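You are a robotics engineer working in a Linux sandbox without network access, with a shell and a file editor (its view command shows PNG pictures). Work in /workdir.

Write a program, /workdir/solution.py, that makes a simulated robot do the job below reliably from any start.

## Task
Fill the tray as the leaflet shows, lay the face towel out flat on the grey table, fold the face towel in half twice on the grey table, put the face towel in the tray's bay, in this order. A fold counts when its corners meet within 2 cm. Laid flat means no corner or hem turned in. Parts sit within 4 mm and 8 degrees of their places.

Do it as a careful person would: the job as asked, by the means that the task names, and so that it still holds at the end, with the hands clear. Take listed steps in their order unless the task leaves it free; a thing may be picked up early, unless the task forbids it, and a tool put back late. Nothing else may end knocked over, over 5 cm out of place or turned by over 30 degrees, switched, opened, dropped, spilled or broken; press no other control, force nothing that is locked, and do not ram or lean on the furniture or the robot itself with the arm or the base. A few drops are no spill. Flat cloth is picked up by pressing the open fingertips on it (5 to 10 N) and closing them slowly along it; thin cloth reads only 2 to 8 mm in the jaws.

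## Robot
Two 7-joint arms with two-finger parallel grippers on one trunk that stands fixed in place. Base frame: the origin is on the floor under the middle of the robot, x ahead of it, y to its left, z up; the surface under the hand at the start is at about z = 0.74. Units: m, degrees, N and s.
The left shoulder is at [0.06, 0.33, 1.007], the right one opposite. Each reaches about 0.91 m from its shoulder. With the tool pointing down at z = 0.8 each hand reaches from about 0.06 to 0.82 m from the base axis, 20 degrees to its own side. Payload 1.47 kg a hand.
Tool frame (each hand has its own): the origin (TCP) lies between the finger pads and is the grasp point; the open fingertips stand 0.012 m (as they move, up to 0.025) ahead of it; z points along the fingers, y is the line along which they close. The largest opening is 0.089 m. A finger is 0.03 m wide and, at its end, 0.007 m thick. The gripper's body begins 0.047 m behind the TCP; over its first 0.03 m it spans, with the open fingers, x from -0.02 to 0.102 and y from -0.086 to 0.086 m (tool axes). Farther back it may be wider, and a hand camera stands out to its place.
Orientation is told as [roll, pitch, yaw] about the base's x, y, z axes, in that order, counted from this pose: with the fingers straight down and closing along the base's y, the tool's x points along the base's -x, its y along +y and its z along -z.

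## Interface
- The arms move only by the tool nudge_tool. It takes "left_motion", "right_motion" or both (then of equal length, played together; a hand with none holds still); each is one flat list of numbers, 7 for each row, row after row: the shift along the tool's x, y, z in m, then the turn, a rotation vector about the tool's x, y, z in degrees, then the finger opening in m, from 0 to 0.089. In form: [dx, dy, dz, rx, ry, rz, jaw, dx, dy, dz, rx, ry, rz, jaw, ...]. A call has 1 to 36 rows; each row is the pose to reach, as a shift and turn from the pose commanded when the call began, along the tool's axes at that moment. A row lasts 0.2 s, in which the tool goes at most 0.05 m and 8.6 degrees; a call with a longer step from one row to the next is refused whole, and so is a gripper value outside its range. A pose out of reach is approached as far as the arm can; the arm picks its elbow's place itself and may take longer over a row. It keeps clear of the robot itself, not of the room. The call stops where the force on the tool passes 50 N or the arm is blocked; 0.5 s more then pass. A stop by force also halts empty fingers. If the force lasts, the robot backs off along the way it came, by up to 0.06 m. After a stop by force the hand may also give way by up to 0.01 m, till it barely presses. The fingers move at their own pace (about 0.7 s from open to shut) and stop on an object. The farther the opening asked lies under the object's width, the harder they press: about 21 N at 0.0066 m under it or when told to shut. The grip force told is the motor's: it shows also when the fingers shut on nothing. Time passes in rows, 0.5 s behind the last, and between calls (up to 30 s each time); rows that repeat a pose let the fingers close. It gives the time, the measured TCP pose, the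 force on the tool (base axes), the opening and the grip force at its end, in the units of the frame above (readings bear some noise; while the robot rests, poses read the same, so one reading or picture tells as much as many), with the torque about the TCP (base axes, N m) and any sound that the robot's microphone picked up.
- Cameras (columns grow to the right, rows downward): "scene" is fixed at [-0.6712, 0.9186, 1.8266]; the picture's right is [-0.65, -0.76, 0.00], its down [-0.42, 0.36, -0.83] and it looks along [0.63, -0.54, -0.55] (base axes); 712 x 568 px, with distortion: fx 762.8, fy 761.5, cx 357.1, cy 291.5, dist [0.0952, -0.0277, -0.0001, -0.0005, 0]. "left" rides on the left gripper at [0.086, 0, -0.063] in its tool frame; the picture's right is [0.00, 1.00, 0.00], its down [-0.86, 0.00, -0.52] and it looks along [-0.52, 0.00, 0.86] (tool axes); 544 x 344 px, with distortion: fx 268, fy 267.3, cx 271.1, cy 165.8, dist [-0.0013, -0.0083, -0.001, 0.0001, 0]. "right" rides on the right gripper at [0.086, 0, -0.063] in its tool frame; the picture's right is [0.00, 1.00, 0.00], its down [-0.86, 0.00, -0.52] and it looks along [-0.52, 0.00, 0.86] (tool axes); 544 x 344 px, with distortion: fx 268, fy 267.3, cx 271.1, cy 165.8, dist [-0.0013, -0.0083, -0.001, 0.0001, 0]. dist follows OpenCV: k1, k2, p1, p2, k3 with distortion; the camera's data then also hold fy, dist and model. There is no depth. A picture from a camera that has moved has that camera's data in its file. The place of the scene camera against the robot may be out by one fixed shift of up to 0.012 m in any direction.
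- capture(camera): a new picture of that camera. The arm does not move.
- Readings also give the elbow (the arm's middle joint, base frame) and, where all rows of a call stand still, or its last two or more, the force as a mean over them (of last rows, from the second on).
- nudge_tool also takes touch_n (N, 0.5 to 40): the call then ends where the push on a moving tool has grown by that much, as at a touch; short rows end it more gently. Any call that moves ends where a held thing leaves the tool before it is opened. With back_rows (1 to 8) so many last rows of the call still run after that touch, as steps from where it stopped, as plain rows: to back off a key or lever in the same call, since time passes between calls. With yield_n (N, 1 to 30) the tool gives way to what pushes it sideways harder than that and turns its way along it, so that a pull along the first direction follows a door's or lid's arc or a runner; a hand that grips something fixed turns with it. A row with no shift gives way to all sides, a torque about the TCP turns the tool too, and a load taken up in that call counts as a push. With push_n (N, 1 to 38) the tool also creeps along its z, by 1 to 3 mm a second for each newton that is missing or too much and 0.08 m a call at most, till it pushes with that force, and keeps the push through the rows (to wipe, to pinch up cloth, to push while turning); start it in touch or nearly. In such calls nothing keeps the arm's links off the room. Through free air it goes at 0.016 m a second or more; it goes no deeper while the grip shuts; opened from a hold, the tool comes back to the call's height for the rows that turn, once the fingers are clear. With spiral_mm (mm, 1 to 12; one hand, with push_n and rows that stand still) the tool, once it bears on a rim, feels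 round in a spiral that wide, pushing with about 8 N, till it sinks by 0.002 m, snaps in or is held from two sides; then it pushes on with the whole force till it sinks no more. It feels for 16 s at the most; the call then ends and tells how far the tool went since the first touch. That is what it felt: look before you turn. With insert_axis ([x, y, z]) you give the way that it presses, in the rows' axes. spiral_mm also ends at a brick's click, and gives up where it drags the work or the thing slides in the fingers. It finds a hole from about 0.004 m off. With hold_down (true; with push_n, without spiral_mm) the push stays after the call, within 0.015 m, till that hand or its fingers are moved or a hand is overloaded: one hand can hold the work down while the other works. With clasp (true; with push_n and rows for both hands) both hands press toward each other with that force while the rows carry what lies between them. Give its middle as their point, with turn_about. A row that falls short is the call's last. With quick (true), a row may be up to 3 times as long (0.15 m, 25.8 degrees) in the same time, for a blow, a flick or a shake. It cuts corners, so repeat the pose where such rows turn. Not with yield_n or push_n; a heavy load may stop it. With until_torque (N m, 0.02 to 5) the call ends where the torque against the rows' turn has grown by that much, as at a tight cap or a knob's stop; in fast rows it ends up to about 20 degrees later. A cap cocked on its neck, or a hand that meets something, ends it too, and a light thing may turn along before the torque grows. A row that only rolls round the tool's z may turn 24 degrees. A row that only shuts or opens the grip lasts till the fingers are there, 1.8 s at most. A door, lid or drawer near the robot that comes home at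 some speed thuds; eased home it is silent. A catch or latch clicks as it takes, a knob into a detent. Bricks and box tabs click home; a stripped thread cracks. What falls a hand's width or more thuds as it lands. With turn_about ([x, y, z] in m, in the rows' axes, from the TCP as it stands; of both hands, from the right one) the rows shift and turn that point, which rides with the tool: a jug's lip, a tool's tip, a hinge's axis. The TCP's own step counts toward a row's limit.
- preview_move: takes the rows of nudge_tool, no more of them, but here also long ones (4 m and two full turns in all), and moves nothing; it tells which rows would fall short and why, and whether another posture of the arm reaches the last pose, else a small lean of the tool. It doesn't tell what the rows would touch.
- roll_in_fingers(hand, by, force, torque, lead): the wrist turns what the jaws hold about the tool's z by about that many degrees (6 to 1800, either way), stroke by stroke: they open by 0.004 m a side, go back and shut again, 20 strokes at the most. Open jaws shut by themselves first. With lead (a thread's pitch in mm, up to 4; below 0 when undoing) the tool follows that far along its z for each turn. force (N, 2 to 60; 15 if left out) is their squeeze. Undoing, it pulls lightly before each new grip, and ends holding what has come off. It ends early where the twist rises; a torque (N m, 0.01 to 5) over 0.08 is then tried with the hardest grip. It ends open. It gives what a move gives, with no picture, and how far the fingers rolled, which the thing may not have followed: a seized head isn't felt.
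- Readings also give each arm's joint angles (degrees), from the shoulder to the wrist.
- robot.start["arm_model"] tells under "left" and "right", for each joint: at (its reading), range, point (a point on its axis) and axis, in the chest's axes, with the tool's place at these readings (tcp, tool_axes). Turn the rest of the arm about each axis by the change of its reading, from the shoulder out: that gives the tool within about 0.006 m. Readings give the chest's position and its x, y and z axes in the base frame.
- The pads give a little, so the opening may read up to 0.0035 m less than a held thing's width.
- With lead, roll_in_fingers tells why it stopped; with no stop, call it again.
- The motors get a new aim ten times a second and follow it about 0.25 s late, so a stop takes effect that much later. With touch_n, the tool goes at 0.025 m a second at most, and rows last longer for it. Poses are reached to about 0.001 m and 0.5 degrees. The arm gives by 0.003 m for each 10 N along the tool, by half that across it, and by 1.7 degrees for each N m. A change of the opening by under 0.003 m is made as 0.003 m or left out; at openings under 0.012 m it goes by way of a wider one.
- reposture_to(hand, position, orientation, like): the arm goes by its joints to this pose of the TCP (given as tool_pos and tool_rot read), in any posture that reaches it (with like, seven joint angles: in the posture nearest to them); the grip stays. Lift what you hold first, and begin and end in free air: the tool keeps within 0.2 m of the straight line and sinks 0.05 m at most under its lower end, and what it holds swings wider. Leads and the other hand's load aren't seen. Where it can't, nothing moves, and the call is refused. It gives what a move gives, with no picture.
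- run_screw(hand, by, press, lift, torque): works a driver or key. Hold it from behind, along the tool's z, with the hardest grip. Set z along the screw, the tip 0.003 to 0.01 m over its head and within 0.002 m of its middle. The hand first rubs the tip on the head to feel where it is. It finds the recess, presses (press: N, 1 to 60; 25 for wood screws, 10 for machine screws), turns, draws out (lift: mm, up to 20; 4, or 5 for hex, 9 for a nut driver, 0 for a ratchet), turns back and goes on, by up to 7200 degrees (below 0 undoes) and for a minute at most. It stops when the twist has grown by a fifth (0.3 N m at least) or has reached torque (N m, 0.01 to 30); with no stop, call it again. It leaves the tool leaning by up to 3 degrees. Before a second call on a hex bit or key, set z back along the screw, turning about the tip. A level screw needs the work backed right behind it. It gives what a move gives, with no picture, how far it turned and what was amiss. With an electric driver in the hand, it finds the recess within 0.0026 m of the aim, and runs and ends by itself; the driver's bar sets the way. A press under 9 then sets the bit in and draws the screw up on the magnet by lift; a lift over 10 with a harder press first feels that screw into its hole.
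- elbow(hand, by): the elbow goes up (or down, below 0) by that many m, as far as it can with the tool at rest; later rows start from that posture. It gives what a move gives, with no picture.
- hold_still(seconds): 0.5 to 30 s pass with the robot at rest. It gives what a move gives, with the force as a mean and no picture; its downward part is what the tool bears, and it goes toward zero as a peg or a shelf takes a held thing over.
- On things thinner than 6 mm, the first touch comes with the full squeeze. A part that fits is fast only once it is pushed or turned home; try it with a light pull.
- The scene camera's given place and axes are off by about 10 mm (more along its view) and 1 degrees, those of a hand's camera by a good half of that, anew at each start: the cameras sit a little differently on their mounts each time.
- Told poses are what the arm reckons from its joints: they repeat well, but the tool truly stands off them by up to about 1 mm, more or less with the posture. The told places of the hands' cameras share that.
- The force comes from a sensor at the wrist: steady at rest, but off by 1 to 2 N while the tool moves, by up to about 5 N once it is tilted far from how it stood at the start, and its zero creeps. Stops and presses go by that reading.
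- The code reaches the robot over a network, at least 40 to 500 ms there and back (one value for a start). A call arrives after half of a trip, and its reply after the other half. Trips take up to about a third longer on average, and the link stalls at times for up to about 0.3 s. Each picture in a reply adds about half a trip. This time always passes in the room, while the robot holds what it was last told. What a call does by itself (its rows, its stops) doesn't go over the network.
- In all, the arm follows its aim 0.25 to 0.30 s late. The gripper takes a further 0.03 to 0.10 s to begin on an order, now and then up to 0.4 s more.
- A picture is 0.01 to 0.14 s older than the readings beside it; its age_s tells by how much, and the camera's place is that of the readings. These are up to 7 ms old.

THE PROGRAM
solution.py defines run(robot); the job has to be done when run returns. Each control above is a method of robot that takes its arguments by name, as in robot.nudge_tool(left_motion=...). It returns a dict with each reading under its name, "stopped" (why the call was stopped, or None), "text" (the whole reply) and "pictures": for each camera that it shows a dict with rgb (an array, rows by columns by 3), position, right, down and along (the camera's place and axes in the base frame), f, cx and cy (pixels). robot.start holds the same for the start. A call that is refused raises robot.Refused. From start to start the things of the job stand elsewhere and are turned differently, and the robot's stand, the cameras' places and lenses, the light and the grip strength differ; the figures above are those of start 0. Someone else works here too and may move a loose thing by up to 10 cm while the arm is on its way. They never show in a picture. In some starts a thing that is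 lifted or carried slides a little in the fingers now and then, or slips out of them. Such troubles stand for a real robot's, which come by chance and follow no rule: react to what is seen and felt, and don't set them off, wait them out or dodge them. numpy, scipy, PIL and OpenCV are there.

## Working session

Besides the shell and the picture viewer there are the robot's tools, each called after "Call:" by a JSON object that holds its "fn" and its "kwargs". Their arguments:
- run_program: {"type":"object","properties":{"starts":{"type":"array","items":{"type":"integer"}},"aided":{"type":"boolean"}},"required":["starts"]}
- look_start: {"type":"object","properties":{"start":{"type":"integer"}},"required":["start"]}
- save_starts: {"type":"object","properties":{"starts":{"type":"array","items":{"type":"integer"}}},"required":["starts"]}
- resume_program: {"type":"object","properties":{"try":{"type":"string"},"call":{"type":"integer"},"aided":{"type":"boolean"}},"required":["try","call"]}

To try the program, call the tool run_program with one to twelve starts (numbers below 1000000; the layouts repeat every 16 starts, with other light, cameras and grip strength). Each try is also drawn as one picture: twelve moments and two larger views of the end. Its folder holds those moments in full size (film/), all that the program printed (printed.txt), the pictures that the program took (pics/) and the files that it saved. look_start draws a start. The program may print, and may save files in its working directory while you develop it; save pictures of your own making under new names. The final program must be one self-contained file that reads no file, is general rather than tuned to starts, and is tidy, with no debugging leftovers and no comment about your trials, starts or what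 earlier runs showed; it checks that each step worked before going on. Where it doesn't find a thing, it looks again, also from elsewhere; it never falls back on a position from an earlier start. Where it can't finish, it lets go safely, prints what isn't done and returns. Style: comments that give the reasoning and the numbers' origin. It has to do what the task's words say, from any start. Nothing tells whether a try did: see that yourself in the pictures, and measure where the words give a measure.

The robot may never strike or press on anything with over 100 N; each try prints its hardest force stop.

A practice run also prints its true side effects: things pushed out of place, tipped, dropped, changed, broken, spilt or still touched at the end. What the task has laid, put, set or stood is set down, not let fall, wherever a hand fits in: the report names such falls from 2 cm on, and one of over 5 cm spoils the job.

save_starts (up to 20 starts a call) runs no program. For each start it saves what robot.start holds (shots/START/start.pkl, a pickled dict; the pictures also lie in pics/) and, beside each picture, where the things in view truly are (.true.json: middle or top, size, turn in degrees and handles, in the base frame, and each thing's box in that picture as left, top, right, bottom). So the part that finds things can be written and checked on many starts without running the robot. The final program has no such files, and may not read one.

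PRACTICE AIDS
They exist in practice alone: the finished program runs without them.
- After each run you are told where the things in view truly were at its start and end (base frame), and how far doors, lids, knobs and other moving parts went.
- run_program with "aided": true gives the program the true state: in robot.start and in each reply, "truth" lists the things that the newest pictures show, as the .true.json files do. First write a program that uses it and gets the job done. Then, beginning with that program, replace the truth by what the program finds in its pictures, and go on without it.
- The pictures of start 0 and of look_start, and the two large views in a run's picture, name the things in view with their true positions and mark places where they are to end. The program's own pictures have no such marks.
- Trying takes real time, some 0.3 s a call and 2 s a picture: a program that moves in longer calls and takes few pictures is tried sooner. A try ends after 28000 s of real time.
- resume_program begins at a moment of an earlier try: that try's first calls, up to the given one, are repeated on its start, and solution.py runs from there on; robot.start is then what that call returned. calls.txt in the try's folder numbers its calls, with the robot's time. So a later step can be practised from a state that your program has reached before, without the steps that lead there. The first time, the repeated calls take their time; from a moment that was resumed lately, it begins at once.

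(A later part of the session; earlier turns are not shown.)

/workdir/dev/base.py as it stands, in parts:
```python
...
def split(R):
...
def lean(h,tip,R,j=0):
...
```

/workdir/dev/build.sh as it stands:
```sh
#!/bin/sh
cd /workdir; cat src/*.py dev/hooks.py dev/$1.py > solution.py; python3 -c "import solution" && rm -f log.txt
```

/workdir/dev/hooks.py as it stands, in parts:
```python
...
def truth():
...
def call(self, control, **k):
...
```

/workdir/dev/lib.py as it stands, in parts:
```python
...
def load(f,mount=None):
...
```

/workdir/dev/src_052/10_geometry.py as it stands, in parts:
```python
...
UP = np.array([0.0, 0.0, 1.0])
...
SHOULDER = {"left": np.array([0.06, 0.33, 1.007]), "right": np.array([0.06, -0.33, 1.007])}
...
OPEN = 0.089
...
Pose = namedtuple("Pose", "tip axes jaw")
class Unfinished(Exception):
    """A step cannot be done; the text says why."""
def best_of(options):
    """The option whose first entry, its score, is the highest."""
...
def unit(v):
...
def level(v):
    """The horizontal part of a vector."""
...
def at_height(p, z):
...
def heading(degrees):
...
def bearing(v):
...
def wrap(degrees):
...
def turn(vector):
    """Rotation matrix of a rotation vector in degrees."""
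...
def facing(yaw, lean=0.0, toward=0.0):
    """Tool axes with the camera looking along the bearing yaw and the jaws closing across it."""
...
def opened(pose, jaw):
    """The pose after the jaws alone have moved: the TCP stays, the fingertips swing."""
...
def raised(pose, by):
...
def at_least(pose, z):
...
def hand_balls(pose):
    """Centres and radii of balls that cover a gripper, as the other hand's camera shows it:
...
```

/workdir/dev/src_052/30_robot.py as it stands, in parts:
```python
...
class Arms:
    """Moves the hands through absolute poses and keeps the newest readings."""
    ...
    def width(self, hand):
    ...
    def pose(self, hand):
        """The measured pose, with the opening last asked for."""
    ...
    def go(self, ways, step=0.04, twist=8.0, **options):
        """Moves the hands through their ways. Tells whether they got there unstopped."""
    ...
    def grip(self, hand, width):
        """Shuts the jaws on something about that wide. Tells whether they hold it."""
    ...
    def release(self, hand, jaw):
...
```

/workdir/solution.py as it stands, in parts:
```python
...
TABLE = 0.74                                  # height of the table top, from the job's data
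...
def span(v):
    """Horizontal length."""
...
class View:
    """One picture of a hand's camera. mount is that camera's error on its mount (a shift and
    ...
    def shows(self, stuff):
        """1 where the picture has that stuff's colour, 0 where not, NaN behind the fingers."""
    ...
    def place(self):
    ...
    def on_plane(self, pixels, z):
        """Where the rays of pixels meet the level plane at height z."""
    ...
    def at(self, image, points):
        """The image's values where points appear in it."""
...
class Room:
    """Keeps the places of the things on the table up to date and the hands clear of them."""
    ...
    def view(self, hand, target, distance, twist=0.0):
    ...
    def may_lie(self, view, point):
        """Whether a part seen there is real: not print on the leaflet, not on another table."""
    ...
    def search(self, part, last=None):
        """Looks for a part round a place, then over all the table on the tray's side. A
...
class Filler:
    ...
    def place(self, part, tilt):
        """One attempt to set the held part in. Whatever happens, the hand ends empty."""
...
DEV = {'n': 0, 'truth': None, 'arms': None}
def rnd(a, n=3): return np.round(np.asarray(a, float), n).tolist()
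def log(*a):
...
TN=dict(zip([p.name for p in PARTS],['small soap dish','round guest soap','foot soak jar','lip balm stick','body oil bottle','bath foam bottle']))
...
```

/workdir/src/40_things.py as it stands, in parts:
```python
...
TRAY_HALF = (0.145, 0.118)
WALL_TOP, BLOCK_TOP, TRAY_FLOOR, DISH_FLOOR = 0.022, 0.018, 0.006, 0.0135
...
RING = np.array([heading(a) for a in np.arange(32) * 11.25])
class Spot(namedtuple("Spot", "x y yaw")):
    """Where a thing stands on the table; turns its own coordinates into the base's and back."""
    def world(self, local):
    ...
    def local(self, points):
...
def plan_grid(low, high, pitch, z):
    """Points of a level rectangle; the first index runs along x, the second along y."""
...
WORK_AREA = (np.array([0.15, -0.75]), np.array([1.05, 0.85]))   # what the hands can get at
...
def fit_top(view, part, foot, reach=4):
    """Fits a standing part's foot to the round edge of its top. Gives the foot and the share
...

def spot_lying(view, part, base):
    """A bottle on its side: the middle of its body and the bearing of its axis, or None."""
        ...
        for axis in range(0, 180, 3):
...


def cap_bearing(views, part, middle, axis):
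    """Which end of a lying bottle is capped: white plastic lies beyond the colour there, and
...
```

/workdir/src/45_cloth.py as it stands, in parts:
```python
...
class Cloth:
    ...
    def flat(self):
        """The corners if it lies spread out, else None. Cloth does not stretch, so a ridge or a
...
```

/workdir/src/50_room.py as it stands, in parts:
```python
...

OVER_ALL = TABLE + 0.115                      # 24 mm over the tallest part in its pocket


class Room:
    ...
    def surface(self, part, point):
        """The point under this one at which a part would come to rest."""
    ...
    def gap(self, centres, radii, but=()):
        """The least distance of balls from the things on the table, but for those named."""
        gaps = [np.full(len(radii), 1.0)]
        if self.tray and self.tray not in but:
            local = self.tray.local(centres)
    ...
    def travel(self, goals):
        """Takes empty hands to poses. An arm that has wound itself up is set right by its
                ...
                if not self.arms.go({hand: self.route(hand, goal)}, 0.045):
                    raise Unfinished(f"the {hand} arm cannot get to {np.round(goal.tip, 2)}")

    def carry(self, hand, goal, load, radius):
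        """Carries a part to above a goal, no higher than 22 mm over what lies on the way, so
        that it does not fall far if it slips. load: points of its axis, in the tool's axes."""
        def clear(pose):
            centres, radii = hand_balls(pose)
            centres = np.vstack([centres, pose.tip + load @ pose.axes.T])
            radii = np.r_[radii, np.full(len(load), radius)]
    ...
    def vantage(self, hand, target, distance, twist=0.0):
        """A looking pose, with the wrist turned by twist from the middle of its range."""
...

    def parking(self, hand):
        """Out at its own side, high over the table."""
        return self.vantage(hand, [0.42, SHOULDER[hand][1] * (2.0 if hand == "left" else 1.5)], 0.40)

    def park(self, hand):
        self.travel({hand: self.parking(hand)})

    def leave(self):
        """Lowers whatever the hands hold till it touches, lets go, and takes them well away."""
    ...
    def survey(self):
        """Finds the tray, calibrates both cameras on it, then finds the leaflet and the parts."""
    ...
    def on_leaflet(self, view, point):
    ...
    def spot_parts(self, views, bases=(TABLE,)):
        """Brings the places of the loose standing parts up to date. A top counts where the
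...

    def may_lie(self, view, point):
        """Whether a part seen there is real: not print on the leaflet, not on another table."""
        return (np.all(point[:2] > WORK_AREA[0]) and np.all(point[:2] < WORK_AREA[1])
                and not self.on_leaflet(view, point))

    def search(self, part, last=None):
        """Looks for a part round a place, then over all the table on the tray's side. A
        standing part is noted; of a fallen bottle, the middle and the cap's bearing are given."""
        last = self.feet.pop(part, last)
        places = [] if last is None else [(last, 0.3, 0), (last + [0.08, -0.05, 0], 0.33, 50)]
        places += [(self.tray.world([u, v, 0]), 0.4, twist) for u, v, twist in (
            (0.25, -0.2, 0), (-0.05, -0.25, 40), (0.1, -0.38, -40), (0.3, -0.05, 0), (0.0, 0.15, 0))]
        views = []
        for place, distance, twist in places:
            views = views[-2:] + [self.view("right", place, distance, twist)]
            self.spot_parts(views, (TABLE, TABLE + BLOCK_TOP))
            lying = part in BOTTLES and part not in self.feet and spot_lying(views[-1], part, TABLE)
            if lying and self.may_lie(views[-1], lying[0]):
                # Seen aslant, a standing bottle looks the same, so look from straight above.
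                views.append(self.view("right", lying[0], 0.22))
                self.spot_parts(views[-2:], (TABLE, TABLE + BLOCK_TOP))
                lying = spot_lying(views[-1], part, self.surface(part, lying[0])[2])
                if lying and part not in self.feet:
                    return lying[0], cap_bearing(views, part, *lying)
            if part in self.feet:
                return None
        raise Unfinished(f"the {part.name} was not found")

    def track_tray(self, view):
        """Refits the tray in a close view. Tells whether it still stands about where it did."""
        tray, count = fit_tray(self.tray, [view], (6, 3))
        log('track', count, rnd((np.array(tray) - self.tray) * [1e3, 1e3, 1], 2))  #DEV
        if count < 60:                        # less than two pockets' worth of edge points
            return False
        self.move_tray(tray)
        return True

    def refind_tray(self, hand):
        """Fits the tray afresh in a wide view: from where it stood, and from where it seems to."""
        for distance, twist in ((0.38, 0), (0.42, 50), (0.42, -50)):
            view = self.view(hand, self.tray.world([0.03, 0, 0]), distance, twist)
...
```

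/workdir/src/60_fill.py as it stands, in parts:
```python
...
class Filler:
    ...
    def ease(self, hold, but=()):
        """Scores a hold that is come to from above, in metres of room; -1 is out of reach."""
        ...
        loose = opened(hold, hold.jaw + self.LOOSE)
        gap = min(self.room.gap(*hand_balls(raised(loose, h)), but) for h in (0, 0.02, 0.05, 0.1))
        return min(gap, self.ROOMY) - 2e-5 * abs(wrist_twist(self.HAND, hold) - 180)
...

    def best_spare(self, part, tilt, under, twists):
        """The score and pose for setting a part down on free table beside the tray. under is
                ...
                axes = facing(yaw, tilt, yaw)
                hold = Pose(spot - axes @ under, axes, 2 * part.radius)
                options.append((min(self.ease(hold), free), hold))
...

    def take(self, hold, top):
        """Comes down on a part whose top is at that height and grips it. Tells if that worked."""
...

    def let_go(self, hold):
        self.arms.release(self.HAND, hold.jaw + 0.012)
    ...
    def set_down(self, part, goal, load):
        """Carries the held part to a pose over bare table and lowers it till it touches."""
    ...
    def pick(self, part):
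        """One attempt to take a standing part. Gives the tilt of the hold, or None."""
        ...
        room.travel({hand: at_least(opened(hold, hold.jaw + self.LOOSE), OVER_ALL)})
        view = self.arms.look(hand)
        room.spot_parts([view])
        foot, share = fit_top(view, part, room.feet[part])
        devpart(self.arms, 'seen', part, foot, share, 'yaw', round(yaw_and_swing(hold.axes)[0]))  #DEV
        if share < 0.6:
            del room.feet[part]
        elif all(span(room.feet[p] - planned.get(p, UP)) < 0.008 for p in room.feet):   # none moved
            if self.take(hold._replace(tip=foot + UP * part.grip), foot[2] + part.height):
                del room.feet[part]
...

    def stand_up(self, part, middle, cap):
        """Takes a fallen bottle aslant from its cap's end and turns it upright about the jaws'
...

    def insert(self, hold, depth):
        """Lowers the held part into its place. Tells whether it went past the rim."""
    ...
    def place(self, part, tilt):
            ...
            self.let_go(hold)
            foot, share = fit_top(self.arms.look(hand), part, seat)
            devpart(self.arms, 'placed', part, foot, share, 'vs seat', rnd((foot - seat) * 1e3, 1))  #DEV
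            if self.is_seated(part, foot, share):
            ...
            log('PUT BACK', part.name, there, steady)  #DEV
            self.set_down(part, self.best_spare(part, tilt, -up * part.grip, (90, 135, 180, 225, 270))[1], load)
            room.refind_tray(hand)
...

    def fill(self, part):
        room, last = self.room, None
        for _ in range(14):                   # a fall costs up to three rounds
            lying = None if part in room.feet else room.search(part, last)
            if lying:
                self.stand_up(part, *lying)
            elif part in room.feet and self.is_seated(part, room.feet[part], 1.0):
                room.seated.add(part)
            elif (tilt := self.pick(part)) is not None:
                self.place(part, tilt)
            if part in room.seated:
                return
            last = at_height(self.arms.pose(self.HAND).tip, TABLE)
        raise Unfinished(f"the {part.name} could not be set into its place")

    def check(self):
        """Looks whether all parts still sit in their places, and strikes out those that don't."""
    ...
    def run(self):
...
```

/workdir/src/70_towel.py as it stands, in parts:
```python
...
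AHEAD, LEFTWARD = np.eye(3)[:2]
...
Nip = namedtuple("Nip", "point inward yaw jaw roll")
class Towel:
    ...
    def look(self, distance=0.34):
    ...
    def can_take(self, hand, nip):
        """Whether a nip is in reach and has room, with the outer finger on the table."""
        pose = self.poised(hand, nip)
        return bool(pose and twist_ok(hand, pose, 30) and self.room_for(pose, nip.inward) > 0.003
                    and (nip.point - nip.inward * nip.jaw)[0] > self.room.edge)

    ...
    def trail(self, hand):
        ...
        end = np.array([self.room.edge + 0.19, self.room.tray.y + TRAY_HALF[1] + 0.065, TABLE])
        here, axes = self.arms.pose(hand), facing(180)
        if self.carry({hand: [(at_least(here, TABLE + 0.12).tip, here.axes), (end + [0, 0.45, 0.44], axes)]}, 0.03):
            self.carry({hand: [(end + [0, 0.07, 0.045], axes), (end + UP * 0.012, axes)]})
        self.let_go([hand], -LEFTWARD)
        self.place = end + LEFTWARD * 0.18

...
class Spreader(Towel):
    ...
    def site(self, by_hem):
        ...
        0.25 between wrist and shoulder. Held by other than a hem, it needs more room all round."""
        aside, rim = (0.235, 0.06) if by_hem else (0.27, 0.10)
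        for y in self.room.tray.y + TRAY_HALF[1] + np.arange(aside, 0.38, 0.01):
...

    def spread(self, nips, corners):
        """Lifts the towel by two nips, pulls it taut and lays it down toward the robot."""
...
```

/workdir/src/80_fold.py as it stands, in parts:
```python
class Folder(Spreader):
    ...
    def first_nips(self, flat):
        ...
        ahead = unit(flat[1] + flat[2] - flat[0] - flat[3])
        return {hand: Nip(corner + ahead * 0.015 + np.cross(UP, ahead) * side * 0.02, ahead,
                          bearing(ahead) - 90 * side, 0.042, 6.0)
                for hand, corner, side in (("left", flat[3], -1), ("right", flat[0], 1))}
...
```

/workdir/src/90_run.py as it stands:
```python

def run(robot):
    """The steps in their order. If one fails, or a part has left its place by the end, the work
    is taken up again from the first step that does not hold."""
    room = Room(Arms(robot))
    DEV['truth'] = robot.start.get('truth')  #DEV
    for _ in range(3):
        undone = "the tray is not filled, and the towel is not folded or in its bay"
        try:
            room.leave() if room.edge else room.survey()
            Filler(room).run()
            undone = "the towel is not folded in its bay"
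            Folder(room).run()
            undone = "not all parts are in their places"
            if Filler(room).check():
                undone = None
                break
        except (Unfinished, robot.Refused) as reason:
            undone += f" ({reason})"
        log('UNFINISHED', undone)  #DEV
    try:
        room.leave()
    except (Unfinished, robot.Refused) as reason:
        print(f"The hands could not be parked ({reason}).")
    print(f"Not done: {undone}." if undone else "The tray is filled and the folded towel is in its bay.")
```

View /workdir/tmp/a.png

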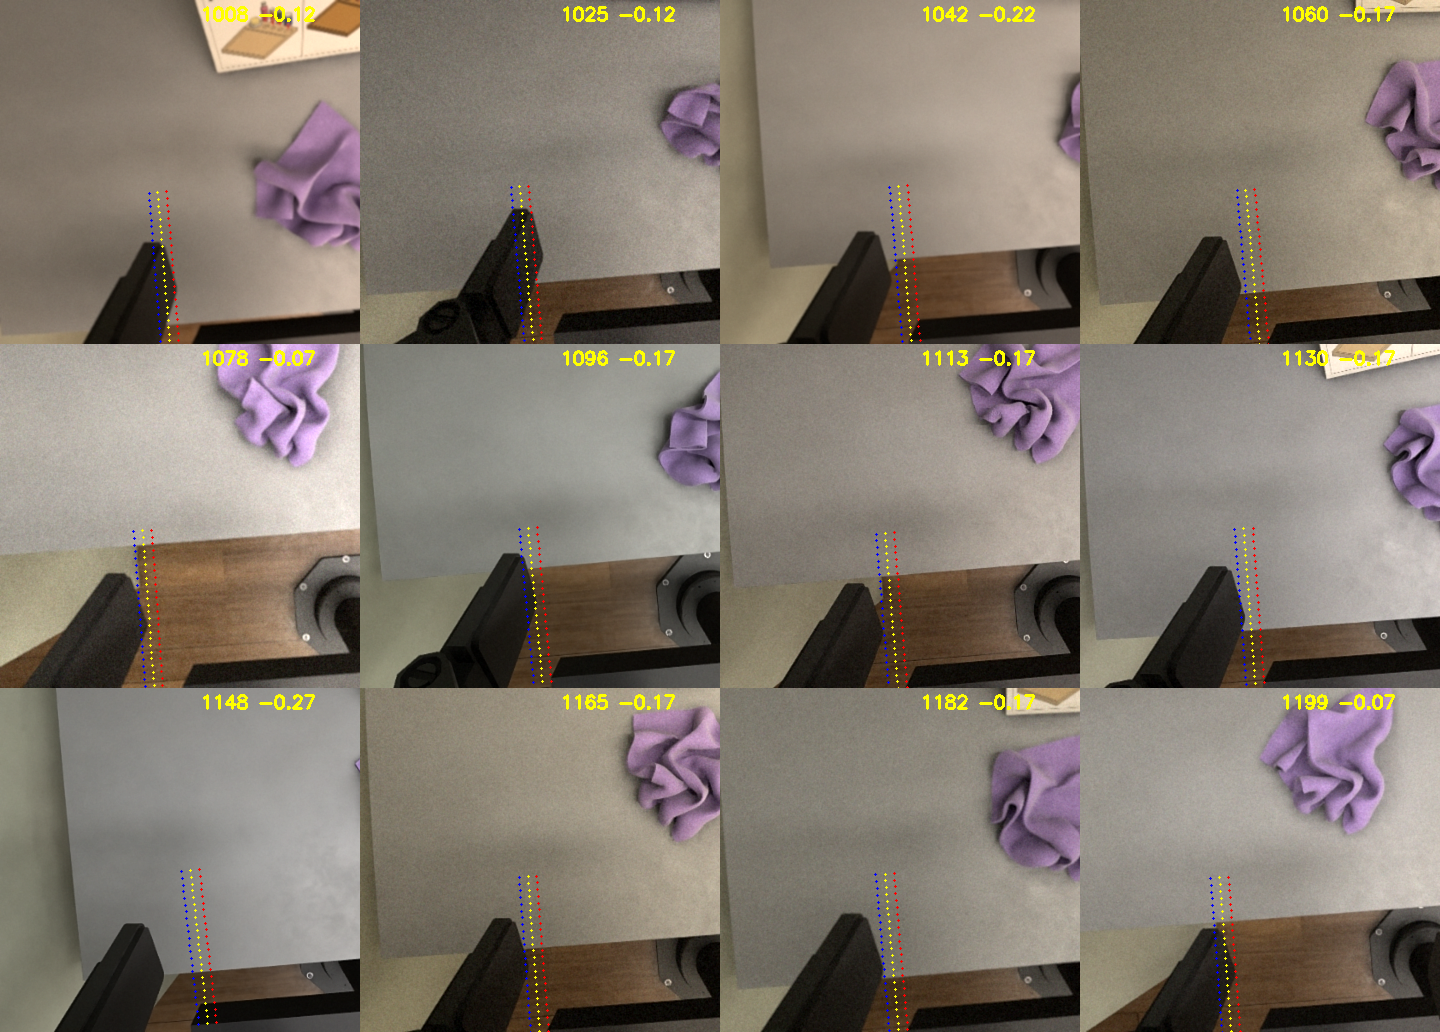

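```bash
cd /workdir; sed -n 1,75p runs/053_start1060/log.txt | cut -c1-200; grep -B6 -A12 "PUT BACK" runs/053_start1078/log.txt | cut -c1-200; grep -h track runs/053*/log.txt | awk '{print $4}' | sort -n | tr '\n' ' '
```

```text
[13 29s] calibrated left [2.9, -2.1, 0.8, 0.4, 0.2, 0.5] [0.4443, -0.1671, 0.0313] [274, 226, 199]
[20 52s] calibrated right [-7.2, -2.3, -2.6, -0.2, -0.7, 0.8] [0.4459, -0.1656, -0.0978] [261, 248, 178]
[20 52s] tray [0.446, -0.166, -0.098] edge 0.24992808662919624 leaflet [0.686, 0.058, -4.0] {'soap dish': [0.348, -0.463, 0.74], 'soap': [0.584, -0.416, 0.74], 'foot soak jar': [0.396, -0.385, 0.74], 
[20 52s] plan soap dish 0.015 0
[22 58s] seen soap dish [0.349, -0.463, 0.74] share 1.00 true-est [-1.8, 0.4, -0.2] tilt 0 yaw 155
[27 68s] track 64 [-0.16, -0.0, 0.09]
[27 68s] in hand soap dish [0.553, -0.083, 0.796] share 0.00 true-est [-1.3, -1.3, 1.2] tilt 0 yaw -153
[29 73s] touch [0.1, 0.4, -0.7]
[32 76s] placed soap dish [0.554, -0.083, 0.746] share 1.00 true-est [-1.1, -1.3, -0.2] tilt 0 vs seat [0.0, -0.1, 0.0]
[32 76s] plan soap 0.015 0
[34 80s] seen soap [0.584, -0.417, 0.74] share 1.00 true-est [-1.8, -0.4, 0.2] tilt 0 yaw 171
[39 89s] track 93 [0.16, -0.27, 0.19]
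[39 89s] in hand soap [0.554, -0.082, 0.809] share 0.00 true-est [-0.6, -1.7, -3.5] tilt 1 yaw -153
[41 93s] touch [0.6, 0.2, 4.5]
[42 94s] touch [0.8, 0.1, 4.5]
[43 112s] spiral [1.4, 0.8, 4.3]
[43 112s] PUT BACK soap True True
[57 141s] plan soap 0.015 0
[59 146s] seen soap [0.407, -0.488, 0.74] share 1.00 true-est [-1.4, 0.8, 0.2] tilt 0 yaw 156
[63 155s] STOP stopped in row 17 (right hand): the held thing left the tool; the commanded pose is now the measured one
[63 155s] LOST soap {'name': 'round guest soap', 'centre': [0.39, -0.246, 0.758], 'size': [0.041, 0.041, 0.023], 'yaw': 48.0, 'tilt': 2, 'foot_top_z': [0.746, 0.771]}
[67 160s] plan soap 0.0106 0
[69 165s] seen soap [0.39, -0.246, 0.746] share 0.97 true-est [-1.3, -0.2, 0.2] tilt 0 yaw -96
[74 173s] track 94 [0.31, -0.65, 0.38]
[74 173s] in hand soap [0.555, -0.084, 0.809] share 0.00 true-est [-1.1, -0.6, 0.1] tilt 1 yaw -154
[76 178s] touch [-0.3, 0.4, 0.6]
[79 180s] placed soap [0.555, -0.084, 0.76] share 0.94 true-est [-1.1, -1.1, 0.8] tilt 0 vs seat [1.2, 0.4, 0.0]
[79 180s] plan foot soak jar 0.015 0
[81 184s] seen foot soak jar [0.397, -0.386, 0.74] share 1.00 true-est [-1.3, 0.7, 0.0] tilt 0 yaw 171
[86 193s] track 92 [0.55, 0.53, -0.42]
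[86 193s] in hand foot soak jar [0.553, -0.258, 0.796] share 0.00 true-est [0.0, -0.6, 0.0] tilt 0 yaw -172
[88 197s] touch [0.2, -0.4, 9.9]
[89 198s] touch [0.1, -0.4, 9.8]
[90 217s] spiral [0.0, -1.4, -0.2]
[93 220s] placed foot soak jar [0.554, -0.261, 0.746] share 1.00 true-est [-0.8, -0.8, 0.0] tilt 0 vs seat [0.4, -1.7, 0.0]
[93 220s] plan lip balm 0.015 0
[95 223s] seen lip balm [0.637, -0.458, 0.74] share 1.00 true-est [-1.6, -0.9, -0.1] tilt 0 yaw 167
[100 233s] track 109 [3.64, 1.39, -0.91]
[100 233s] in hand lip balm [0.553, -0.178, 0.797] share 0.00 true-est [-1.9, -1.2, -12.4] tilt 0 yaw -163
[102 236s] touch [0.3, 0.2, 12.8]
[103 238s] touch [0.5, 0.2, 12.8]
[104 255s] spiral [1.4, 0.7, 12.5]
[104 255s] PUT BACK lip balm True True
[112 270s] lying lip balm 0.7 [0.393, -0.503, 0.75] 75
[114 274s] lying lip balm 0.55 False 0
[114 274s] plan lip balm 0.015 0
[116 276s] seen lip balm [0.4, -0.484, 0.74] share 1.00 true-est [-0.8, 0.5, -0.1] tilt 0 yaw 156
[121 286s] track 98 [0.36, 0.21, 0.01]
[121 286s] in hand lip balm [0.557, -0.179, 0.796] share 0.00 true-est [-0.8, -0.7, 1.0] tilt 1 yaw -163
[123 291s] touch [0.1, 0.3, -0.8]
[126 294s] placed lip balm [0.557, -0.179, 0.746] share 1.00 true-est [-1.1, -0.5, -0.1] tilt 0 vs seat [0.5, -0.7, 0.0]
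[126 294s] plan body oil 0.0136 0
[128 297s] seen body oil [0.745, -0.301, 0.74] share 1.00 true-est [-1.0, 0.2, -0.1] tilt 0 yaw -178
[133 307s] track 82 [-0.09, 0.74, -0.06]
[133 307s] in hand body oil [0.555, -0.216, 0.826] share 0.00 true-est [-0.0, -2.2, -3.8] tilt 1 yaw -97
[135 311s] touch [0.5, 0.2, 13.3]
[136 313s] touch [-0.0, 0.2, 4.0]
[139 315s] placed body oil [0.555, -0.218, 0.746] share 1.00 true-est [-0.9, -0.4, -0.1] tilt 0 vs seat [-0.0, -2.5, 0.0]
[139 315s] plan bath foam 0.014 0
[141 319s] seen bath foam [0.472, -0.324, 0.74] share 0.78 true-est [-1.5, -0.1, -0.5] tilt 0 yaw -179
[146 328s] track 108 [-0.41, -0.46, -0.04]
[146 328s] in hand bath foam [0.558, -0.139, 0.836] share 0.00 true-est [-0.3, -1.7, 0.4] tilt 1 yaw -109
[148 334s] touch [-0.0, -0.5, 0.6]
[151 336s] placed bath foam [0.558, -0.141, 0.746] share 0.88 true-est [-1.1, -0.5, -0.5] tilt 0 vs seat [0.5, -0.8, 0.0]
[157 345s]   quad [0.256, 0.214, 0.156, 0.168] stray 0.0350 share 0.417
[157 345s] LOOK 1 share 0.42 ('open', 0.43, 'sides', [0.087, 0.118, 0.257, 0.254])
[157 345s] pair 0.88 {'left': ([0.53, 0.235, 0.751], 33), 'right': ([0.589, 0.05, 0.746], 219)}
[157 345s] trail 1.25 ([0.589, 0.05, 0.746], 219)
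[161 356s]   pinch left end 0.0035 w 0.0028 corner2 [1.0, 1.0, 2.0]
[171 377s]   quad [0.181, 0.143, 0.23, 0.474] stray 0.0866 share 0.431
[171 377s] LOOK 2 share 0.43 ('open', 0.45, 'sides', [0.202, 0.113, 0.287, 0.28])
[171 377s] pair 1.14 {'left': ([0.53, 0.245, 0.747], -69), 'right': ([0.449, 0.029, 0.75], 154)}
[176 397s]   pinch left end 0.0030 w 0.0044 corner3 [1.0, 3.0, 6.0]
[176 397s]   pinch right end 0.0044 w 0.0052 corner2 [-2.0, 0.0, 4.0]
[178 406s]   stretched 0.268 [0.1, -2.6, -0.5] [0.0, 2.5, 0.2] [0.0044, 0.0024] corner3 [1.0, 4.0, 5.0]
[77 140s] touch [0.5, -0.5, 0.1]
[80 142s] placed body oil [0.705, -0.115, 0.746] share 1.00 true-est [-1.0, 1.1, -0.1] tilt 0 vs seat [1.1, -2.5, 0.0]
[80 142s] plan bath foam 0.0063 -32
[82 146s] seen bath foam [0.881, -0.255, 0.74] share 0.62 true-est [-0.8, 1.6, -0.5] tilt 0 yaw -175
[87 155s] track 41 [-0.12, -1.01, -0.1]
[87 155s] in hand bath foam [0.703, -0.037, 0.827] share 0.00 true-est [-0.4, -0.3, 0.6] tilt 0 yaw -86
[87 155s] PUT BACK bath foam True False
[95 171s] lying bath foam 0.78 [0.556, -0.395, 0.755] 78
[97 174s] lying bath foam 0.55 False 0
[97 174s] plan bath foam 0.0124 -8
[99 176s] seen bath foam [0.557, -0.387, 0.74] share 0.97 true-est [-0.6, 2.3, -0.5] tilt 0 yaw 173
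[104 185s] track 89 [0.34, 1.22, -0.04]
[104 185s] in hand bath foam [0.703, -0.039, 0.835] share 0.00 true-est [-0.5, -0.9, 0.2] tilt 0 yaw -106
[106 190s] touch [-0.1, 0.5, -0.2]
[109 192s] placed bath foam [0.704, -0.039, 0.746] share 1.00 true-est [-1.3, 0.5, -0.5] tilt 0 vs seat [0.5, -1.1, 0.0]
[115 200s]   quad [0.263, 0.218, 0.188, 0.125] stray 0.0210 share 0.409
[115 200s] LOOK 1 share 0.41 ('open', 0.41, 'sides', [0.154, 0.12, 0.246, 0.165])
[115 200s] pair 0.86 {'left': ([0.728, 0.336, 0.742], -215), 'right': ([0.537, 0.249, 0.747], 88)}
[115 200s] trail 1.19 ([0.728, 0.336, 0.742], -215)
41 50 63 64 68 68 70 71 72 74 77 80 80 80 80 81 82 82 84 85 85 87 88 89 89 89 89 90 91 91 92 92 92 93 93 93 93 93 94 94 94 95 96 96 96 97 97 98 98 98 99 100 100 101 101 103 105 106 106 106 106 107 108 108 108 108 108 109 109 111 111 114 115 121 
```

```bash
cd /workdir; python3 - <<'E'
s=open('src/40_things.py').read()
new='''def spot_patches(view, part):
    """Places where a view has a patch of a part's colour and size, however the part lies.
    The dish has no colour, but is lighter than the table."""
    pitch, middle, wide = 0.002, view.on_plane(view.centre, TABLE)[:2], 1.1 * (view.place[2] - TABLE)
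    grid = plan_grid(middle - wide, middle + wide, pitch, TABLE + part.body / 2)
    image = view.shows(part.stuff)
    if part is DISH:
        image = image * (view.light > 1.15 * cv2.medianBlur(np.uint8(view.light.clip(0, 2) * 100), 151) / 100)
    plan, size = np.nan_to_num(view.at(image, grid)), part.radius / pitch
    # A whole part scores 0.7; the corner of a large coloured face scores under 0.35.
    score = cv2.GaussianBlur(plan, (0, 0), size / 2) - cv2.GaussianBlur(plan, (0, 0), 3 * size)
    peaks = (score > 0.4) & (score == ndimage.maximum_filter(score, 41))
    return list(zip(score[peaks], grid[peaks]))  #DEV
    return grid[peaks][np.argsort(-score[peaks])]


def spot_lying('''
s=s.replace("def spot_lying(",new,1); open('src/40_things.py','w').write(s)
E
sh dev/build.sh full
cat > tmp/u11.py <<'E'
import sys,glob,pickle,re,ast,numpy as np,cv2,random
sys.path[:0]=['/workdir','/workdir/dev']
import solution as S
S.log=lambda *a:None
random.seed(1)
hit={p.name:[] for p in S.PARTS}; false={p.name:[] for p in S.PARTS}; n=0
for d in sorted(glob.glob('/workdir/runs/053_start*')):
    m=re.search(r'tray (\[.*?\]) edge (\S+) leaflet (\[.*?\])',open(d+'/log.txt').read())
    room=S.Room(None); room.tray=S.Spot(*ast.literal_eval(m[1])); room.edge=float(m[2]); room.leaflet=S.Spot(*ast.literal_eval(m[3]))
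    fs=[f for f in sorted(glob.glob(d+'/p*_right.pkl')) if int(f.split('/p')[-1][:3])<115]
    mount=pickle.load(open(fs[-1],'rb'))['mount']
    fs=[f for f in fs if pickle.load(open(f,'rb'))['position'][2]>.95]
    for f in fs[:10]:
        p=pickle.load(open(f,'rb')); v=S.View(p,mount,None); n+=1
        for part in S.PARTS:
            t=p['truth'].get(S.TN[part.name]); c=None if t is None else np.array(t['centre'])
            P=[(s,q) for s,q in S.spot_patches(v,part) if room.may_lie(v,q)]
            vis=c is not None and np.isfinite(v.at(v.purple,c+S.RING[::4]*part.radius)).all()
            good=[s for s,q in P if c is not None and S.span(q-c)<.04]
            if vis and c[2]-part.height/2<.745: hit[part.name].append(round(float(max(good,default=0)),2))
            false[part.name]+=[(round(float(s),2),f[-19:-10],S.rnd(q[:2],2)) for s,q in P if c is None or S.span(q-c)>=.04]
print(n)
for k in hit: print(k,np.percentile(hit[k],[0,5,10,25,50,100]).round(2),len(hit[k]),'false',len(false[k]),sorted(false[k])[::-1][:5])
E
python3 tmp/u11.py
```

```text
98
soap dish [0.   0.52 0.61 0.66 0.7  0.76] 20 false 302 [(0.85, '1078/p003', [0.44, 0.09]), (0.83, '1078/p006', [0.43, -0.49]), (0.82, '1165/p003', [0.57, -0.58]), (0.82, '1113/p006', [0.38, -0.58]), (0.82, '1096/p006', [0.39, -0.58])]
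soap [0.8  0.8  0.81 0.81 0.83 0.85] 25 false 0 []
foot soak jar [0.   0.   0.   0.   0.   0.74] 27 false 73 [(0.77, '1008/p079', [0.87, -0.7]), (0.76, '1060/p055', [0.88, -0.73]), (0.75, '1008/p090', [0.87, -0.69]), (0.72, '1182/p006', [0.48, -0.72]), (0.72, '1025/p003', [0.93, -0.68])]
lip balm [0.   0.   0.   0.   0.57 0.79] 26 false 3 [(0.53, '1113/p060', [0.56, -0.07]), (0.47, '1008/p079', [0.44, -0.02]), (0.42, '1060/p055', [0.47, -0.06])]
body oil [0.   0.13 0.44 0.62 0.75 0.82] 27 false 2 [(0.8, '1113/p079', [0.65, -0.28]), (0.79, '1096/p083', [0.65, -0.26])]
bath foam [0.   0.35 0.55 0.73 0.82 0.84] 38 false 16 [(0.78, '1165/p100', [0.59, -0.22]), (0.76, '1148/p089', [0.51, -0.34]), (0.75, '1199/p089', [0.62, -0.15]), (0.75, '1148/p089', [0.54, -0.27]), (0.75, '1130/p090', [0.54, -0.18])]
```

```bash
cd /workdir; cp -r src dev/src_053; grep -h "vs seat" runs/0[45]*/log.txt | sed 's/.*share \([0-9.]*\).*vs seat \[\(.*\), \(.*\), .*/\1 \2 \3/' | awk '{printf "%.1f %s\n", sqrt($2*$2+$3*$3), $1}' | sort -n | tail -5 | tr '\n' ';'; python3 - <<'E'
def sub(f,old,new,cnt=1):
    s=open('src/'+f).read(); assert old in s,(f,old); open('src/'+f,'w').write(s.replace(old,new,cnt))
def between(f,a,b,new):
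    s=open('src/'+f).read(); i=s.index(a); j=s.index(b,i) if b else len(s); open('src/'+f,'w').write(s[:i]+new+s[j:])
between('40_things.py','def spot_patches','def spot_lying(','''def spot_patches(view, part):
    """Places where a view has a patch of a part's colour and size, however the part lies.
    The dish is grey like the table, but lighter."""
    pitch, middle, wide = 0.002, view.on_plane(view.centre, TABLE)[:2], 1.1 * (view.place[2] - TABLE)
    grid = plan_grid(middle - wide, middle + wide, pitch, TABLE + 0.022)
    image = view.shows(part.stuff) * (view.light > (1.1 if part is DISH else 0.0))
    plan, size = np.nan_to_num(view.at(image, grid)), part.radius / pitch
    # A whole part scores 0.8; the edge of a large face of that colour scores under 0.35.
    score = cv2.GaussianBlur(plan, (0, 0), size / 2) - cv2.GaussianBlur(plan, (0, 0), 3 * size)
    peaks = (score > 0.4) & (score == ndimage.maximum_filter(score, 41))
    return grid[peaks][np.argsort(-score[peaks])]


''')
sub('50_room.py','''OVER_ALL = TABLE + 0.115                      # 24 mm over the tallest part in its pocket
''','''OVER_ALL = TABLE + 0.115                      # 24 mm over the tallest part in its pocket
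TABLE_ENDS = (-0.445, 0.895)                  # in y, from the tray; a wall follows on the left
''')
sub('50_room.py','''        gaps = [np.full(len(radii), 1.0)]
        if self.tray and self.tray not in but:''','''        gaps = [(self.tray.y + TABLE_ENDS[1] + 0.05 if self.tray else 1.0) - centres[:, 1]]
        if self.tray and self.tray not in but:''')
sub('50_room.py','''                    raise Unfinished(f"the {hand} arm cannot get to {np.round(goal.tip, 2)}")
''','''                    raise Unfinished(f"the {hand} arm cannot get to {np.round(goal.tip, 2)}")
        # An elbow that has swung out swings on from there, and the left one may meet the wall.
        toward = unit(level(self.arms.pose("left").tip - SHOULDER["left"]))
        if np.cross(toward, self.arms.now["left_elbow"] - SHOULDER["left"])[2] > 0.08:
            log('ELBOW', self.arms.now['left_elbow'], self.arms.now['left_joint angles'])  #DEV
            self.arms.call("elbow", hand="left", by=0.3)
            log('  raised', self.arms.now['left_elbow'], self.arms.now['left_joint angles'])  #DEV
''')
between('50_room.py','    def parking(','    def park(','''    def parking(self, hand):
        """Out at its own side, high over the table."""
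        left = self.tray.y + TABLE_ENDS[1] - 0.18 if self.tray else 0.45
        return self.vantage(hand, [0.42, left if hand == "left" else -0.5], 0.40)

''')
between('50_room.py','    def may_lie(','    def track_tray(','''    def may_lie(self, view, point):
        """Whether a part seen there is real: not print on the leaflet, not on another table."""
        return (np.all(point[:2] > WORK_AREA[0]) and np.all(point[:2] < WORK_AREA[1])
                and point[1] > self.tray.y + TABLE_ENDS[0] - 0.05 and not self.on_leaflet(view, point))

    def patches(self, view, part):
        """Where a view may show a part that is not known to stand. White caps and gleams look
        like the dish, so its patches count only at the tray: elsewhere it cannot lean."""
        return [point for point in spot_patches(view, part) if self.may_lie(view, point)
                and all(span(point - foot) > p.radius for p, foot in self.feet.items() if p is not DISH)
                and (part is not DISH or np.all(np.abs(self.tray.local(point)[:2]) - TRAY_HALF < 0.03))]

    def look_closely(self, part, rough, earlier):
        """Seen aslant, a standing part and a fallen one look alike, so looks from straight above."""
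        view = self.view("right", rough, 0.22)
        self.spot_parts([earlier, view], (TABLE, TABLE + BLOCK_TOP))
        near = [point for point in self.patches(view, part) if span(point - rough) < 0.05]
        log('closely', part.name, rnd(rough), part in self.feet, rnd(near))  #DEV
        if part in self.feet or not near:
            return None
        if part not in BOTTLES:
            return near[0], 0.0
        lying = spot_lying(view, part, at_height(near[0], self.surface(part, near[0])[2] + part.radius))
        return lying and (lying[0], cap_bearing([earlier, view], part, *lying))

    def search(self, part, last=None):
        """Looks for a part round a place, then over all the table on the tray's side. A standing
        part is noted. Of a fallen one, the middle and the bearing of its top are given."""
        last = self.feet.pop(part, last)
        places = [] if last is None else [(last, 0.3, 0), (last + [0.08, -0.05, 0], 0.33, 50)]
        places += [(self.tray.world([u, v, 0]), distance, twist) for u, v, distance, twist in (
            (0.2, -0.22, 0.4, 0), (-0.05, -0.25, 0.36, 60), (0.0, 0.0, 0.36, -50), (0.1, -0.36, 0.3, -50),
            (-0.12, -0.2, 0.3, -70), (0.3, -0.1, 0.36, 30), (0.1, 0.2, 0.4, 0))]
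        views = []
        for place, distance, twist in places:
            views = views[-2:] + [self.view("right", place, distance, twist)]
            self.spot_parts(views, (TABLE, TABLE + BLOCK_TOP))
            for rough in self.patches(views[-1], part)[:2]:
                fallen = part not in self.feet and self.look_closely(part, rough, views[-1])
                if fallen:
                    return fallen
            if part in self.feet:
                return None
        raise Unfinished(f"the {part.name} was not found")

''')
sub('50_room.py','''        if count < 60:                        # less than two pockets' worth of edge points''','''        if count < 35:                        # one side alone, which gives 30, may match by chance''')
between('40_things.py','def spot_lying(','def cap_bearing','''def spot_lying(view, part, rough):
    """A bottle on its side near a place: the middle of its body and the bearing of its axis."""
    patch, best = plan_grid((-0.06, -0.06), (0.0605, 0.0605), 0.0015, 0.0), (0.45, None, 0)
    colour = np.nan_to_num(view.at(view.shows(part.stuff), rough + patch))
    for axis in range(0, 180, 3):
        out = (np.abs(patch @ turn(UP * axis))[..., :2] - [part.body / 2, part.radius]).max(-1)
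        inside, around = out < 0, (out > 0) & (out < 0.006)
        # A perfect match scores 1.
        score = cv2.filter2D(colour, -1, np.float32(inside / inside.sum() - around / around.sum()))
        at = np.unravel_index(np.argmax(score), score.shape)
        best = best_of([best, (score[at], rough + patch[at], axis)])
    log('lying', part.name, rnd(best[0], 2), best[1] is not None and rnd(best[1]), best[2])  #DEV
    return None if best[1] is None else best[1:]


''')
# filler
sub('60_fill.py','''        gap = min(self.room.gap(*hand_balls(raised(loose, h)), but) for h in (0, 0.02, 0.05, 0.1))''','''        poses = [hold] + [raised(loose, h) for h in (0, 0.02, 0.05, 0.1)]
        gap = self.room.gap(*map(np.concatenate, zip(*map(hand_balls, poses))), but)''')
sub('60_fill.py','''    def best_spare(self, part, tilt, under, twists):''','''    def best_spare(self, jaw, tilt, under, twists):''')
sub('60_fill.py','''hold = Pose(spot - axes @ under, axes, 2 * part.radius)''','''hold = Pose(spot - axes @ under, axes, jaw)''')
sub('60_fill.py','''self.best_spare(part, tilt, -up * part.grip,''','''self.best_spare(hold.jaw, tilt, -up * part.grip,''')
between('60_fill.py','    def take(','    def let_go(','''    def take(self, hold, top, fallen=False):
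        """Comes down on a part whose top is at that height and grips it. Tells if that worked.
        After a touch on the way, the jaws would topple a standing bottle; nothing else minds."""
        hand, loose = self.HAND, opened(hold, hold.jaw + self.LOOSE)
        self.arms.go({hand: at_least(loose, top + 0.015)})
        down = self.arms.go({hand: loose}, step=0.005, touch_n=5.0)
        if (down or fallen) and self.arms.grip(hand, hold.jaw):
            return True
        log('grip failed', down, self.arms.width(hand))  #DEV
        self.arms.release(hand, loose.jaw)
        return False

''')
between('60_fill.py','    def stand_up(','    def insert(','''    def rescue(self, part, middle, cap):
        """Takes a fallen part to the free table. A bottle is taken aslant and turned upright
        about the jaws' closing line; the 90 degrees are shared out so that the camera clears
        the table both times. Without room or reach for that, it is only laid more handily,
        with its cap toward the shoulder. The dish and the soap settle flat by themselves."""
        bottle, rest = part in BOTTLES, self.room.surface(part, middle)
        foot = middle - heading(cap) * part.body / 2 * bottle
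        # Each way: the yaw against the cap, the tilts before and after, the wrist's twists after.
        ways = [(0, -55, 35, (100, 140, 180, 220, 260)), (180, 30, -60, (150, 180, 210))] * bottle
        ways += [(flip, tilt, tilt, [t for t in (50, 90, 180, 270, 310) if abs(wrap(t - flip)) >= 130])
                 for tilt in (0, -25, 20) for flip in range(0, 360, 90 if bottle else 30)]
        options = []
        for flip, tilt, then, twists in ways:
            endwise = bottle and flip % 180 > 0
            jaw, axes = part.height if endwise else 2 * part.radius, facing(cap + flip, tilt, cap + flip)
            if jaw + self.LOOSE > OPEN:
                continue
            centre = rest + heading(cap) * (part.height - part.body) / 2 * endwise
            low = centre + UP * (0.002 + 0.015 * abs(np.sin(np.radians(tilt))))   # a finger's corner
            under = ((foot if then != tilt else centre) - low) @ axes
            room, goal = self.best_spare(jaw, then, under, twists)
            for rise in np.arange(0.0, part.radius if bottle else 0.031, 0.005):
                for aside in (0.0, -0.008, 0.008):
                    hold = Pose(low + UP * rise + heading(cap + flip) * aside, axes, jaw)
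                    cost = 0.004 * (then == tilt) + 0.001 * endwise + rise / 2 + abs(aside) / 4
                    options.append((min(room, self.ease(hold), 0.008) - cost, hold, goal))
        score, hold, goal = best_of(options)
        log('rescue', rnd(score, 4), rnd(hold.tip), rnd(hold.axes[:, 2], 2), hold.jaw, rnd(goal.tip), rnd(goal.axes[:, 2], 2), (truth() or {}).get(TN[part.name]))  #DEV
        if score < -0.5:
            raise Unfinished(f"the {part.name} has fallen out of reach")
        self.room.travel({self.HAND: at_least(opened(hold, hold.jaw + self.LOOSE), OVER_ALL)})
        if self.take(hold, middle[2] + 0.035, True):
            ends = np.array([part.radius / 2, part.height - part.radius / 2]) * bottle
            self.set_down(part, goal, (foot + np.outer(ends, heading(cap)) - hold.tip) @ hold.axes)

''')
between('60_fill.py','    def fill(','    def check(','''    def fill(self, part):
        room, last = self.room, None
        for _ in range(14):                   # a fall costs up to three rounds
            fallen = None if part in room.feet else room.search(part, last)
            if fallen:
                self.rescue(part, *fallen)
            elif (tilt := self.pick(part)) is not None:
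                self.place(part, tilt)
            if part in room.seated:
                return
            last = at_height(self.arms.pose(self.HAND).tip, TABLE)
        raise Unfinished(f"the {part.name} could not be set into its place")

''')
sub('60_fill.py','''            foot, share = fit_top(self.arms.look(hand), part, seat)
''','''            view = self.arms.look(hand)
            room.track_tray(view)
            seat = self.seat(part)[0]
            foot, share = fit_top(view, part, seat)
''')
sub('60_fill.py','''foot[2] + part.height):''','''foot[2] + part.height,
                         part not in BOTTLES):''')
# towel
sub('70_towel.py','''                    and (nip.point - nip.inward * nip.jaw)[0] > self.room.edge)''','''                    and (nip.point - nip.inward * nip.jaw)[0] > self.room.edge + 0.009)''')
sub('70_towel.py','''        """Whether a nip is in reach and has room, with the outer finger on the table."""''','''        """Whether a nip is in reach and has room. The outer finger, 7 mm thick, has to stand
        on the table, or it would catch on the table's edge."""''')
sub('80_fold.py','''        return {hand: Nip(corner + ahead * 0.015 + np.cross(UP, ahead) * side * 0.02, ahead,
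                          bearing(ahead) - 90 * side, 0.042, 6.0)''','''        jaw = np.clip(flat[:, 0].min() - self.room.edge + 0.001, 0.03, 0.042)   # less near the edge
        return {hand: Nip(corner + ahead * 0.015 + np.cross(UP, ahead) * side * 0.02, ahead,
                          bearing(ahead) - 90 * side, jaw, 6.0)''')
between('70_towel.py','        aside, rim = (0.235','    def spread(','''        aside, rim = (0.235, 0.075) if by_hem else (0.27, 0.10)
        options = []
        for y in self.room.tray.y + TRAY_HALF[1] + np.arange(aside, 0.37, 0.01):
            depth = self.room.depth(y - 0.17, y + 0.17)
            near = max(self.room.edge + rim, min(0.365, depth - 0.35))
            stretch = span([near - 0.045, y + 0.13, 0.0] - SHOULDER["left"])
            options.append((min(stretch, 0.25) - y / 20, y, near, min(depth + 0.005, near + 0.365)))
        return best_of(options)[1:]

''')
between('70_towel.py','        here, axes = self.arms.pose(hand), facing(180)','        self.let_go([hand], -LEFTWARD)','''        here, axes = self.arms.pose(hand), facing(180)
        aloft = end + [0, 0.45 if hand == "left" else 0.2, 0.44]   # the right arm gets no farther
        if self.carry({hand: [(at_least(here, TABLE + 0.12).tip, here.axes), (aloft, axes)]}, 0.03):
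            self.carry({hand: [(end + [0, 0.07, 0.045], axes), (end + UP * 0.012, axes)]})
''')
between('90_run.py','def run(robot)',None,'''def run(robot):
    """The steps in their order. If one fails, or a part has left its place by the end, the work
    is taken up again from the first step that does not hold."""
    room, stowed = Room(Arms(robot)), False
    DEV['truth'] = robot.start.get('truth')  #DEV
    for _ in range(4):
        try:
            undone = "the tray is not filled" + ("" if stowed else ", the towel is not folded in its bay")
            room.leave() if room.edge else room.survey()
            Filler(room).run()
            if not stowed:
                undone = "the towel is not folded in its bay"
                Folder(room).run()
                stowed = True
            undone = "not all parts are seen in their places"
            if Filler(room).check():
                undone = None
                break
        except (Unfinished, robot.Refused) as reason:
            undone += f" ({reason})"
        log('UNFINISHED', undone)  #DEV
    try:
        room.leave()
    except (Unfinished, robot.Refused) as reason:
        print(f"The hands could not be parked ({reason}).")
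    print(f"Not done: {undone}." if undone else "The tray is filled and the folded towel is in its bay.")
''')
E
sh dev/build.sh full; cat dev/mock.py tmp/dry.py | cut -c1-200; cat dev/f1.py dev/h5.py
```

```text
1.7 1.00;1.8 1.00;2.1 1.00;2.5 1.00;2.7 1.00;import numpy as np
from scipy.spatial.transform import Rotation as R
FD=np.diag([-1.,1,-1])
class Mock:
    class Refused(Exception): pass
    def __init__(s):
        s.p={'left':np.array([.43,.15,1.03]),'right':np.array([.47,-.3,1.03])}; s.A={h:FD.copy() for h in s.p}; s.w={h:.089 for h in s.p}; s.t=0; s.start=s.reply()
    def reply(s):
        r={'t':s.t,'stopped':None,'text':''}
        for h in s.p:
            sh=np.array([.06,.33 if h=='left' else -.33]); b=np.degrees(np.arctan2(*(s.p[h][:2]-sh)[::-1])); x=-s.A[h][:,0]; yaw=np.degrees(np.arctan2(x[1],x[0]))
            j=((yaw-b)%360-180)*(1 if h=='left' else -1)
            r.update({h+'_tool_pos':s.p[h].copy(),h+'_tool_rot':R.from_matrix(s.A[h]@FD).as_euler('xyz',degrees=True),h+'_width':s.w[h],h+'_ft_force':[0,0,0],h+'_joint angles':[0,0,0,0,0,0,j]})
        return r
    def nudge_tool(s,**k):
        for h in s.p:
            if h+'_motion' in k:
                rows=np.array(k[h+'_motion']).reshape(-1,7); assert len(rows)<=36; prev=np.zeros(7)
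                for r in rows:
                    d=np.linalg.norm(r[:3]-prev[:3]); a=np.degrees((R.from_rotvec(prev[3:6],degrees=True).inv()*R.from_rotvec(r[3:6],degrees=True)).magnitude())
                    if d>.05 or a>8.6: raise s.Refused('row %.3f %.1f'%(d,a))
                    prev=r
                s.p[h]=s.p[h]+s.A[h]@r[:3]; s.A[h]=s.A[h]@R.from_rotvec(r[3:6],degrees=True).as_matrix(); s.w[h]=max(r[6],.008); n=len(rows)
        s.t+=.2*n+.8; return s.reply()
    def reposture_to(s,hand,position,orientation,like): s.p[hand]=np.array(position); s.A[hand]=R.from_euler('xyz',orientation,degrees=True).as_matrix()@FD; print('reposture'); return s.reply()
import sys; sys.path[:0]=['/workdir','/workdir/dev']
from mock import Mock
import solution as s
from solution import *
s.LOG=sys.stdout
for tray,edge,lf in ((Spot(.445,-.166,0),.25,.652),(Spot(.445,-.166,0),.25,.684),(Spot(.395,-.118,0),.2,.628),(Spot(.595,-.066,0),.4,.804),(Spot(.444,-.267,0),.25,.688),(Spot(.495,-.216,0),.3,.705)):
  a=Arms(Mock()); a.look=lambda h:None; room=Room(a); room.tray=tray; room.edge=edge; room.leaflet=Spot(lf,tray.y+.28,0); F=Folder(room); room.refind_tray=lambda h:None; y,x,far=F.site(True); print('S
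  flat=np.array([[x,y-.15,.743],[x+.3,y-.15,.743],[x+.3,y+.15,.743],[x,y+.15,.743]])
  F.met={2:[flat[2]]}; print(F.suits(flat),F.first(flat)); half=flat.copy(); half[[0,3],0]+=.15; print(F.second(half)); q=half.copy(); q[[0,1],1]+=.15
  print(F.stow(q)); F.pluck([tray.world([0,.04,0])]); room.leave(); print(a.now['t'])
def run(robot):
    a=Arms(robot); DEV['truth']=robot.start.get('truth'); room=Room(a)
    try:
        room.survey(); log('flat',rnd(Spreader(room).run()))
    except Unfinished as e: print('UNFINISHED',e); log('UNFINISHED',e)
mm=lambda v:np.round(np.asarray(v)*1e3).astype(int).tolist()
def run(robot):
    a,room=restore(robot,'044_start%d'%START); F=Folder(room); a.jaw.update(left=.045,right=.045)
    R=pickle.load(open('/workdir/runs/044_start%d/rec.pkl'%START,'rb')); DEV['order']=R[0]['order']; flat=R[0]['quad']; T0=true_corners()[DEV['order']]
    ahead=unit(flat[1]+flat[2]-flat[0]-flat[3]); left=np.cross(UP,ahead)
    def say(tag):
        C=true_corners()[DEV['order']]; D=C-T0; T0[:]=C
        log(tag,'R top',mm(D[0]),'low',mm(D[1]),'L top',mm(D[3]),'low',mm(D[2]),'| err R',mm(C[0]-C[1]),'L',mm(C[3]-C[2]),rnd(a.force('right'),1),mm(a.pose('right').tip[2]-TABLE))
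    say('0')
    def drag(h,back,by,z,push=None):
        C=true_corners()[DEV['order']]; k=0 if h=='right' else 3
        p=at_height(C[k]-ahead*back+left*(.025 if k==0 else -.025),TABLE+z); ax=a.pose(h).axes
        a.go({h:[Pose(p+UP*.025,ax,.004),Pose(p,ax,.004)]},.015)
        say('  down')
        a.go({h:Pose(p+by,ax,.004)},.004,**({'push_n':push} if push else {})); say('  slid')
        a.go({h:Pose(p+by+UP*.03,ax,.004)},.015); say('drag %s back %g by %s z %g push %s'%(h,back,mm(by),z,push))
    drag('right',.06,-ahead*.018,.009)
    drag('left',.04,-ahead*.012,.007)
    drag('right',.03,-ahead*.012,.0075)
    drag('right',.03,ahead*.012,.0075)
    drag('left',.03,ahead*.012,.0085)
    drag('right',.03,-left*.012,.0075)
    print(re.sub(r'(?m)^\[.*?\] *','',open('log.txt').read()))
```

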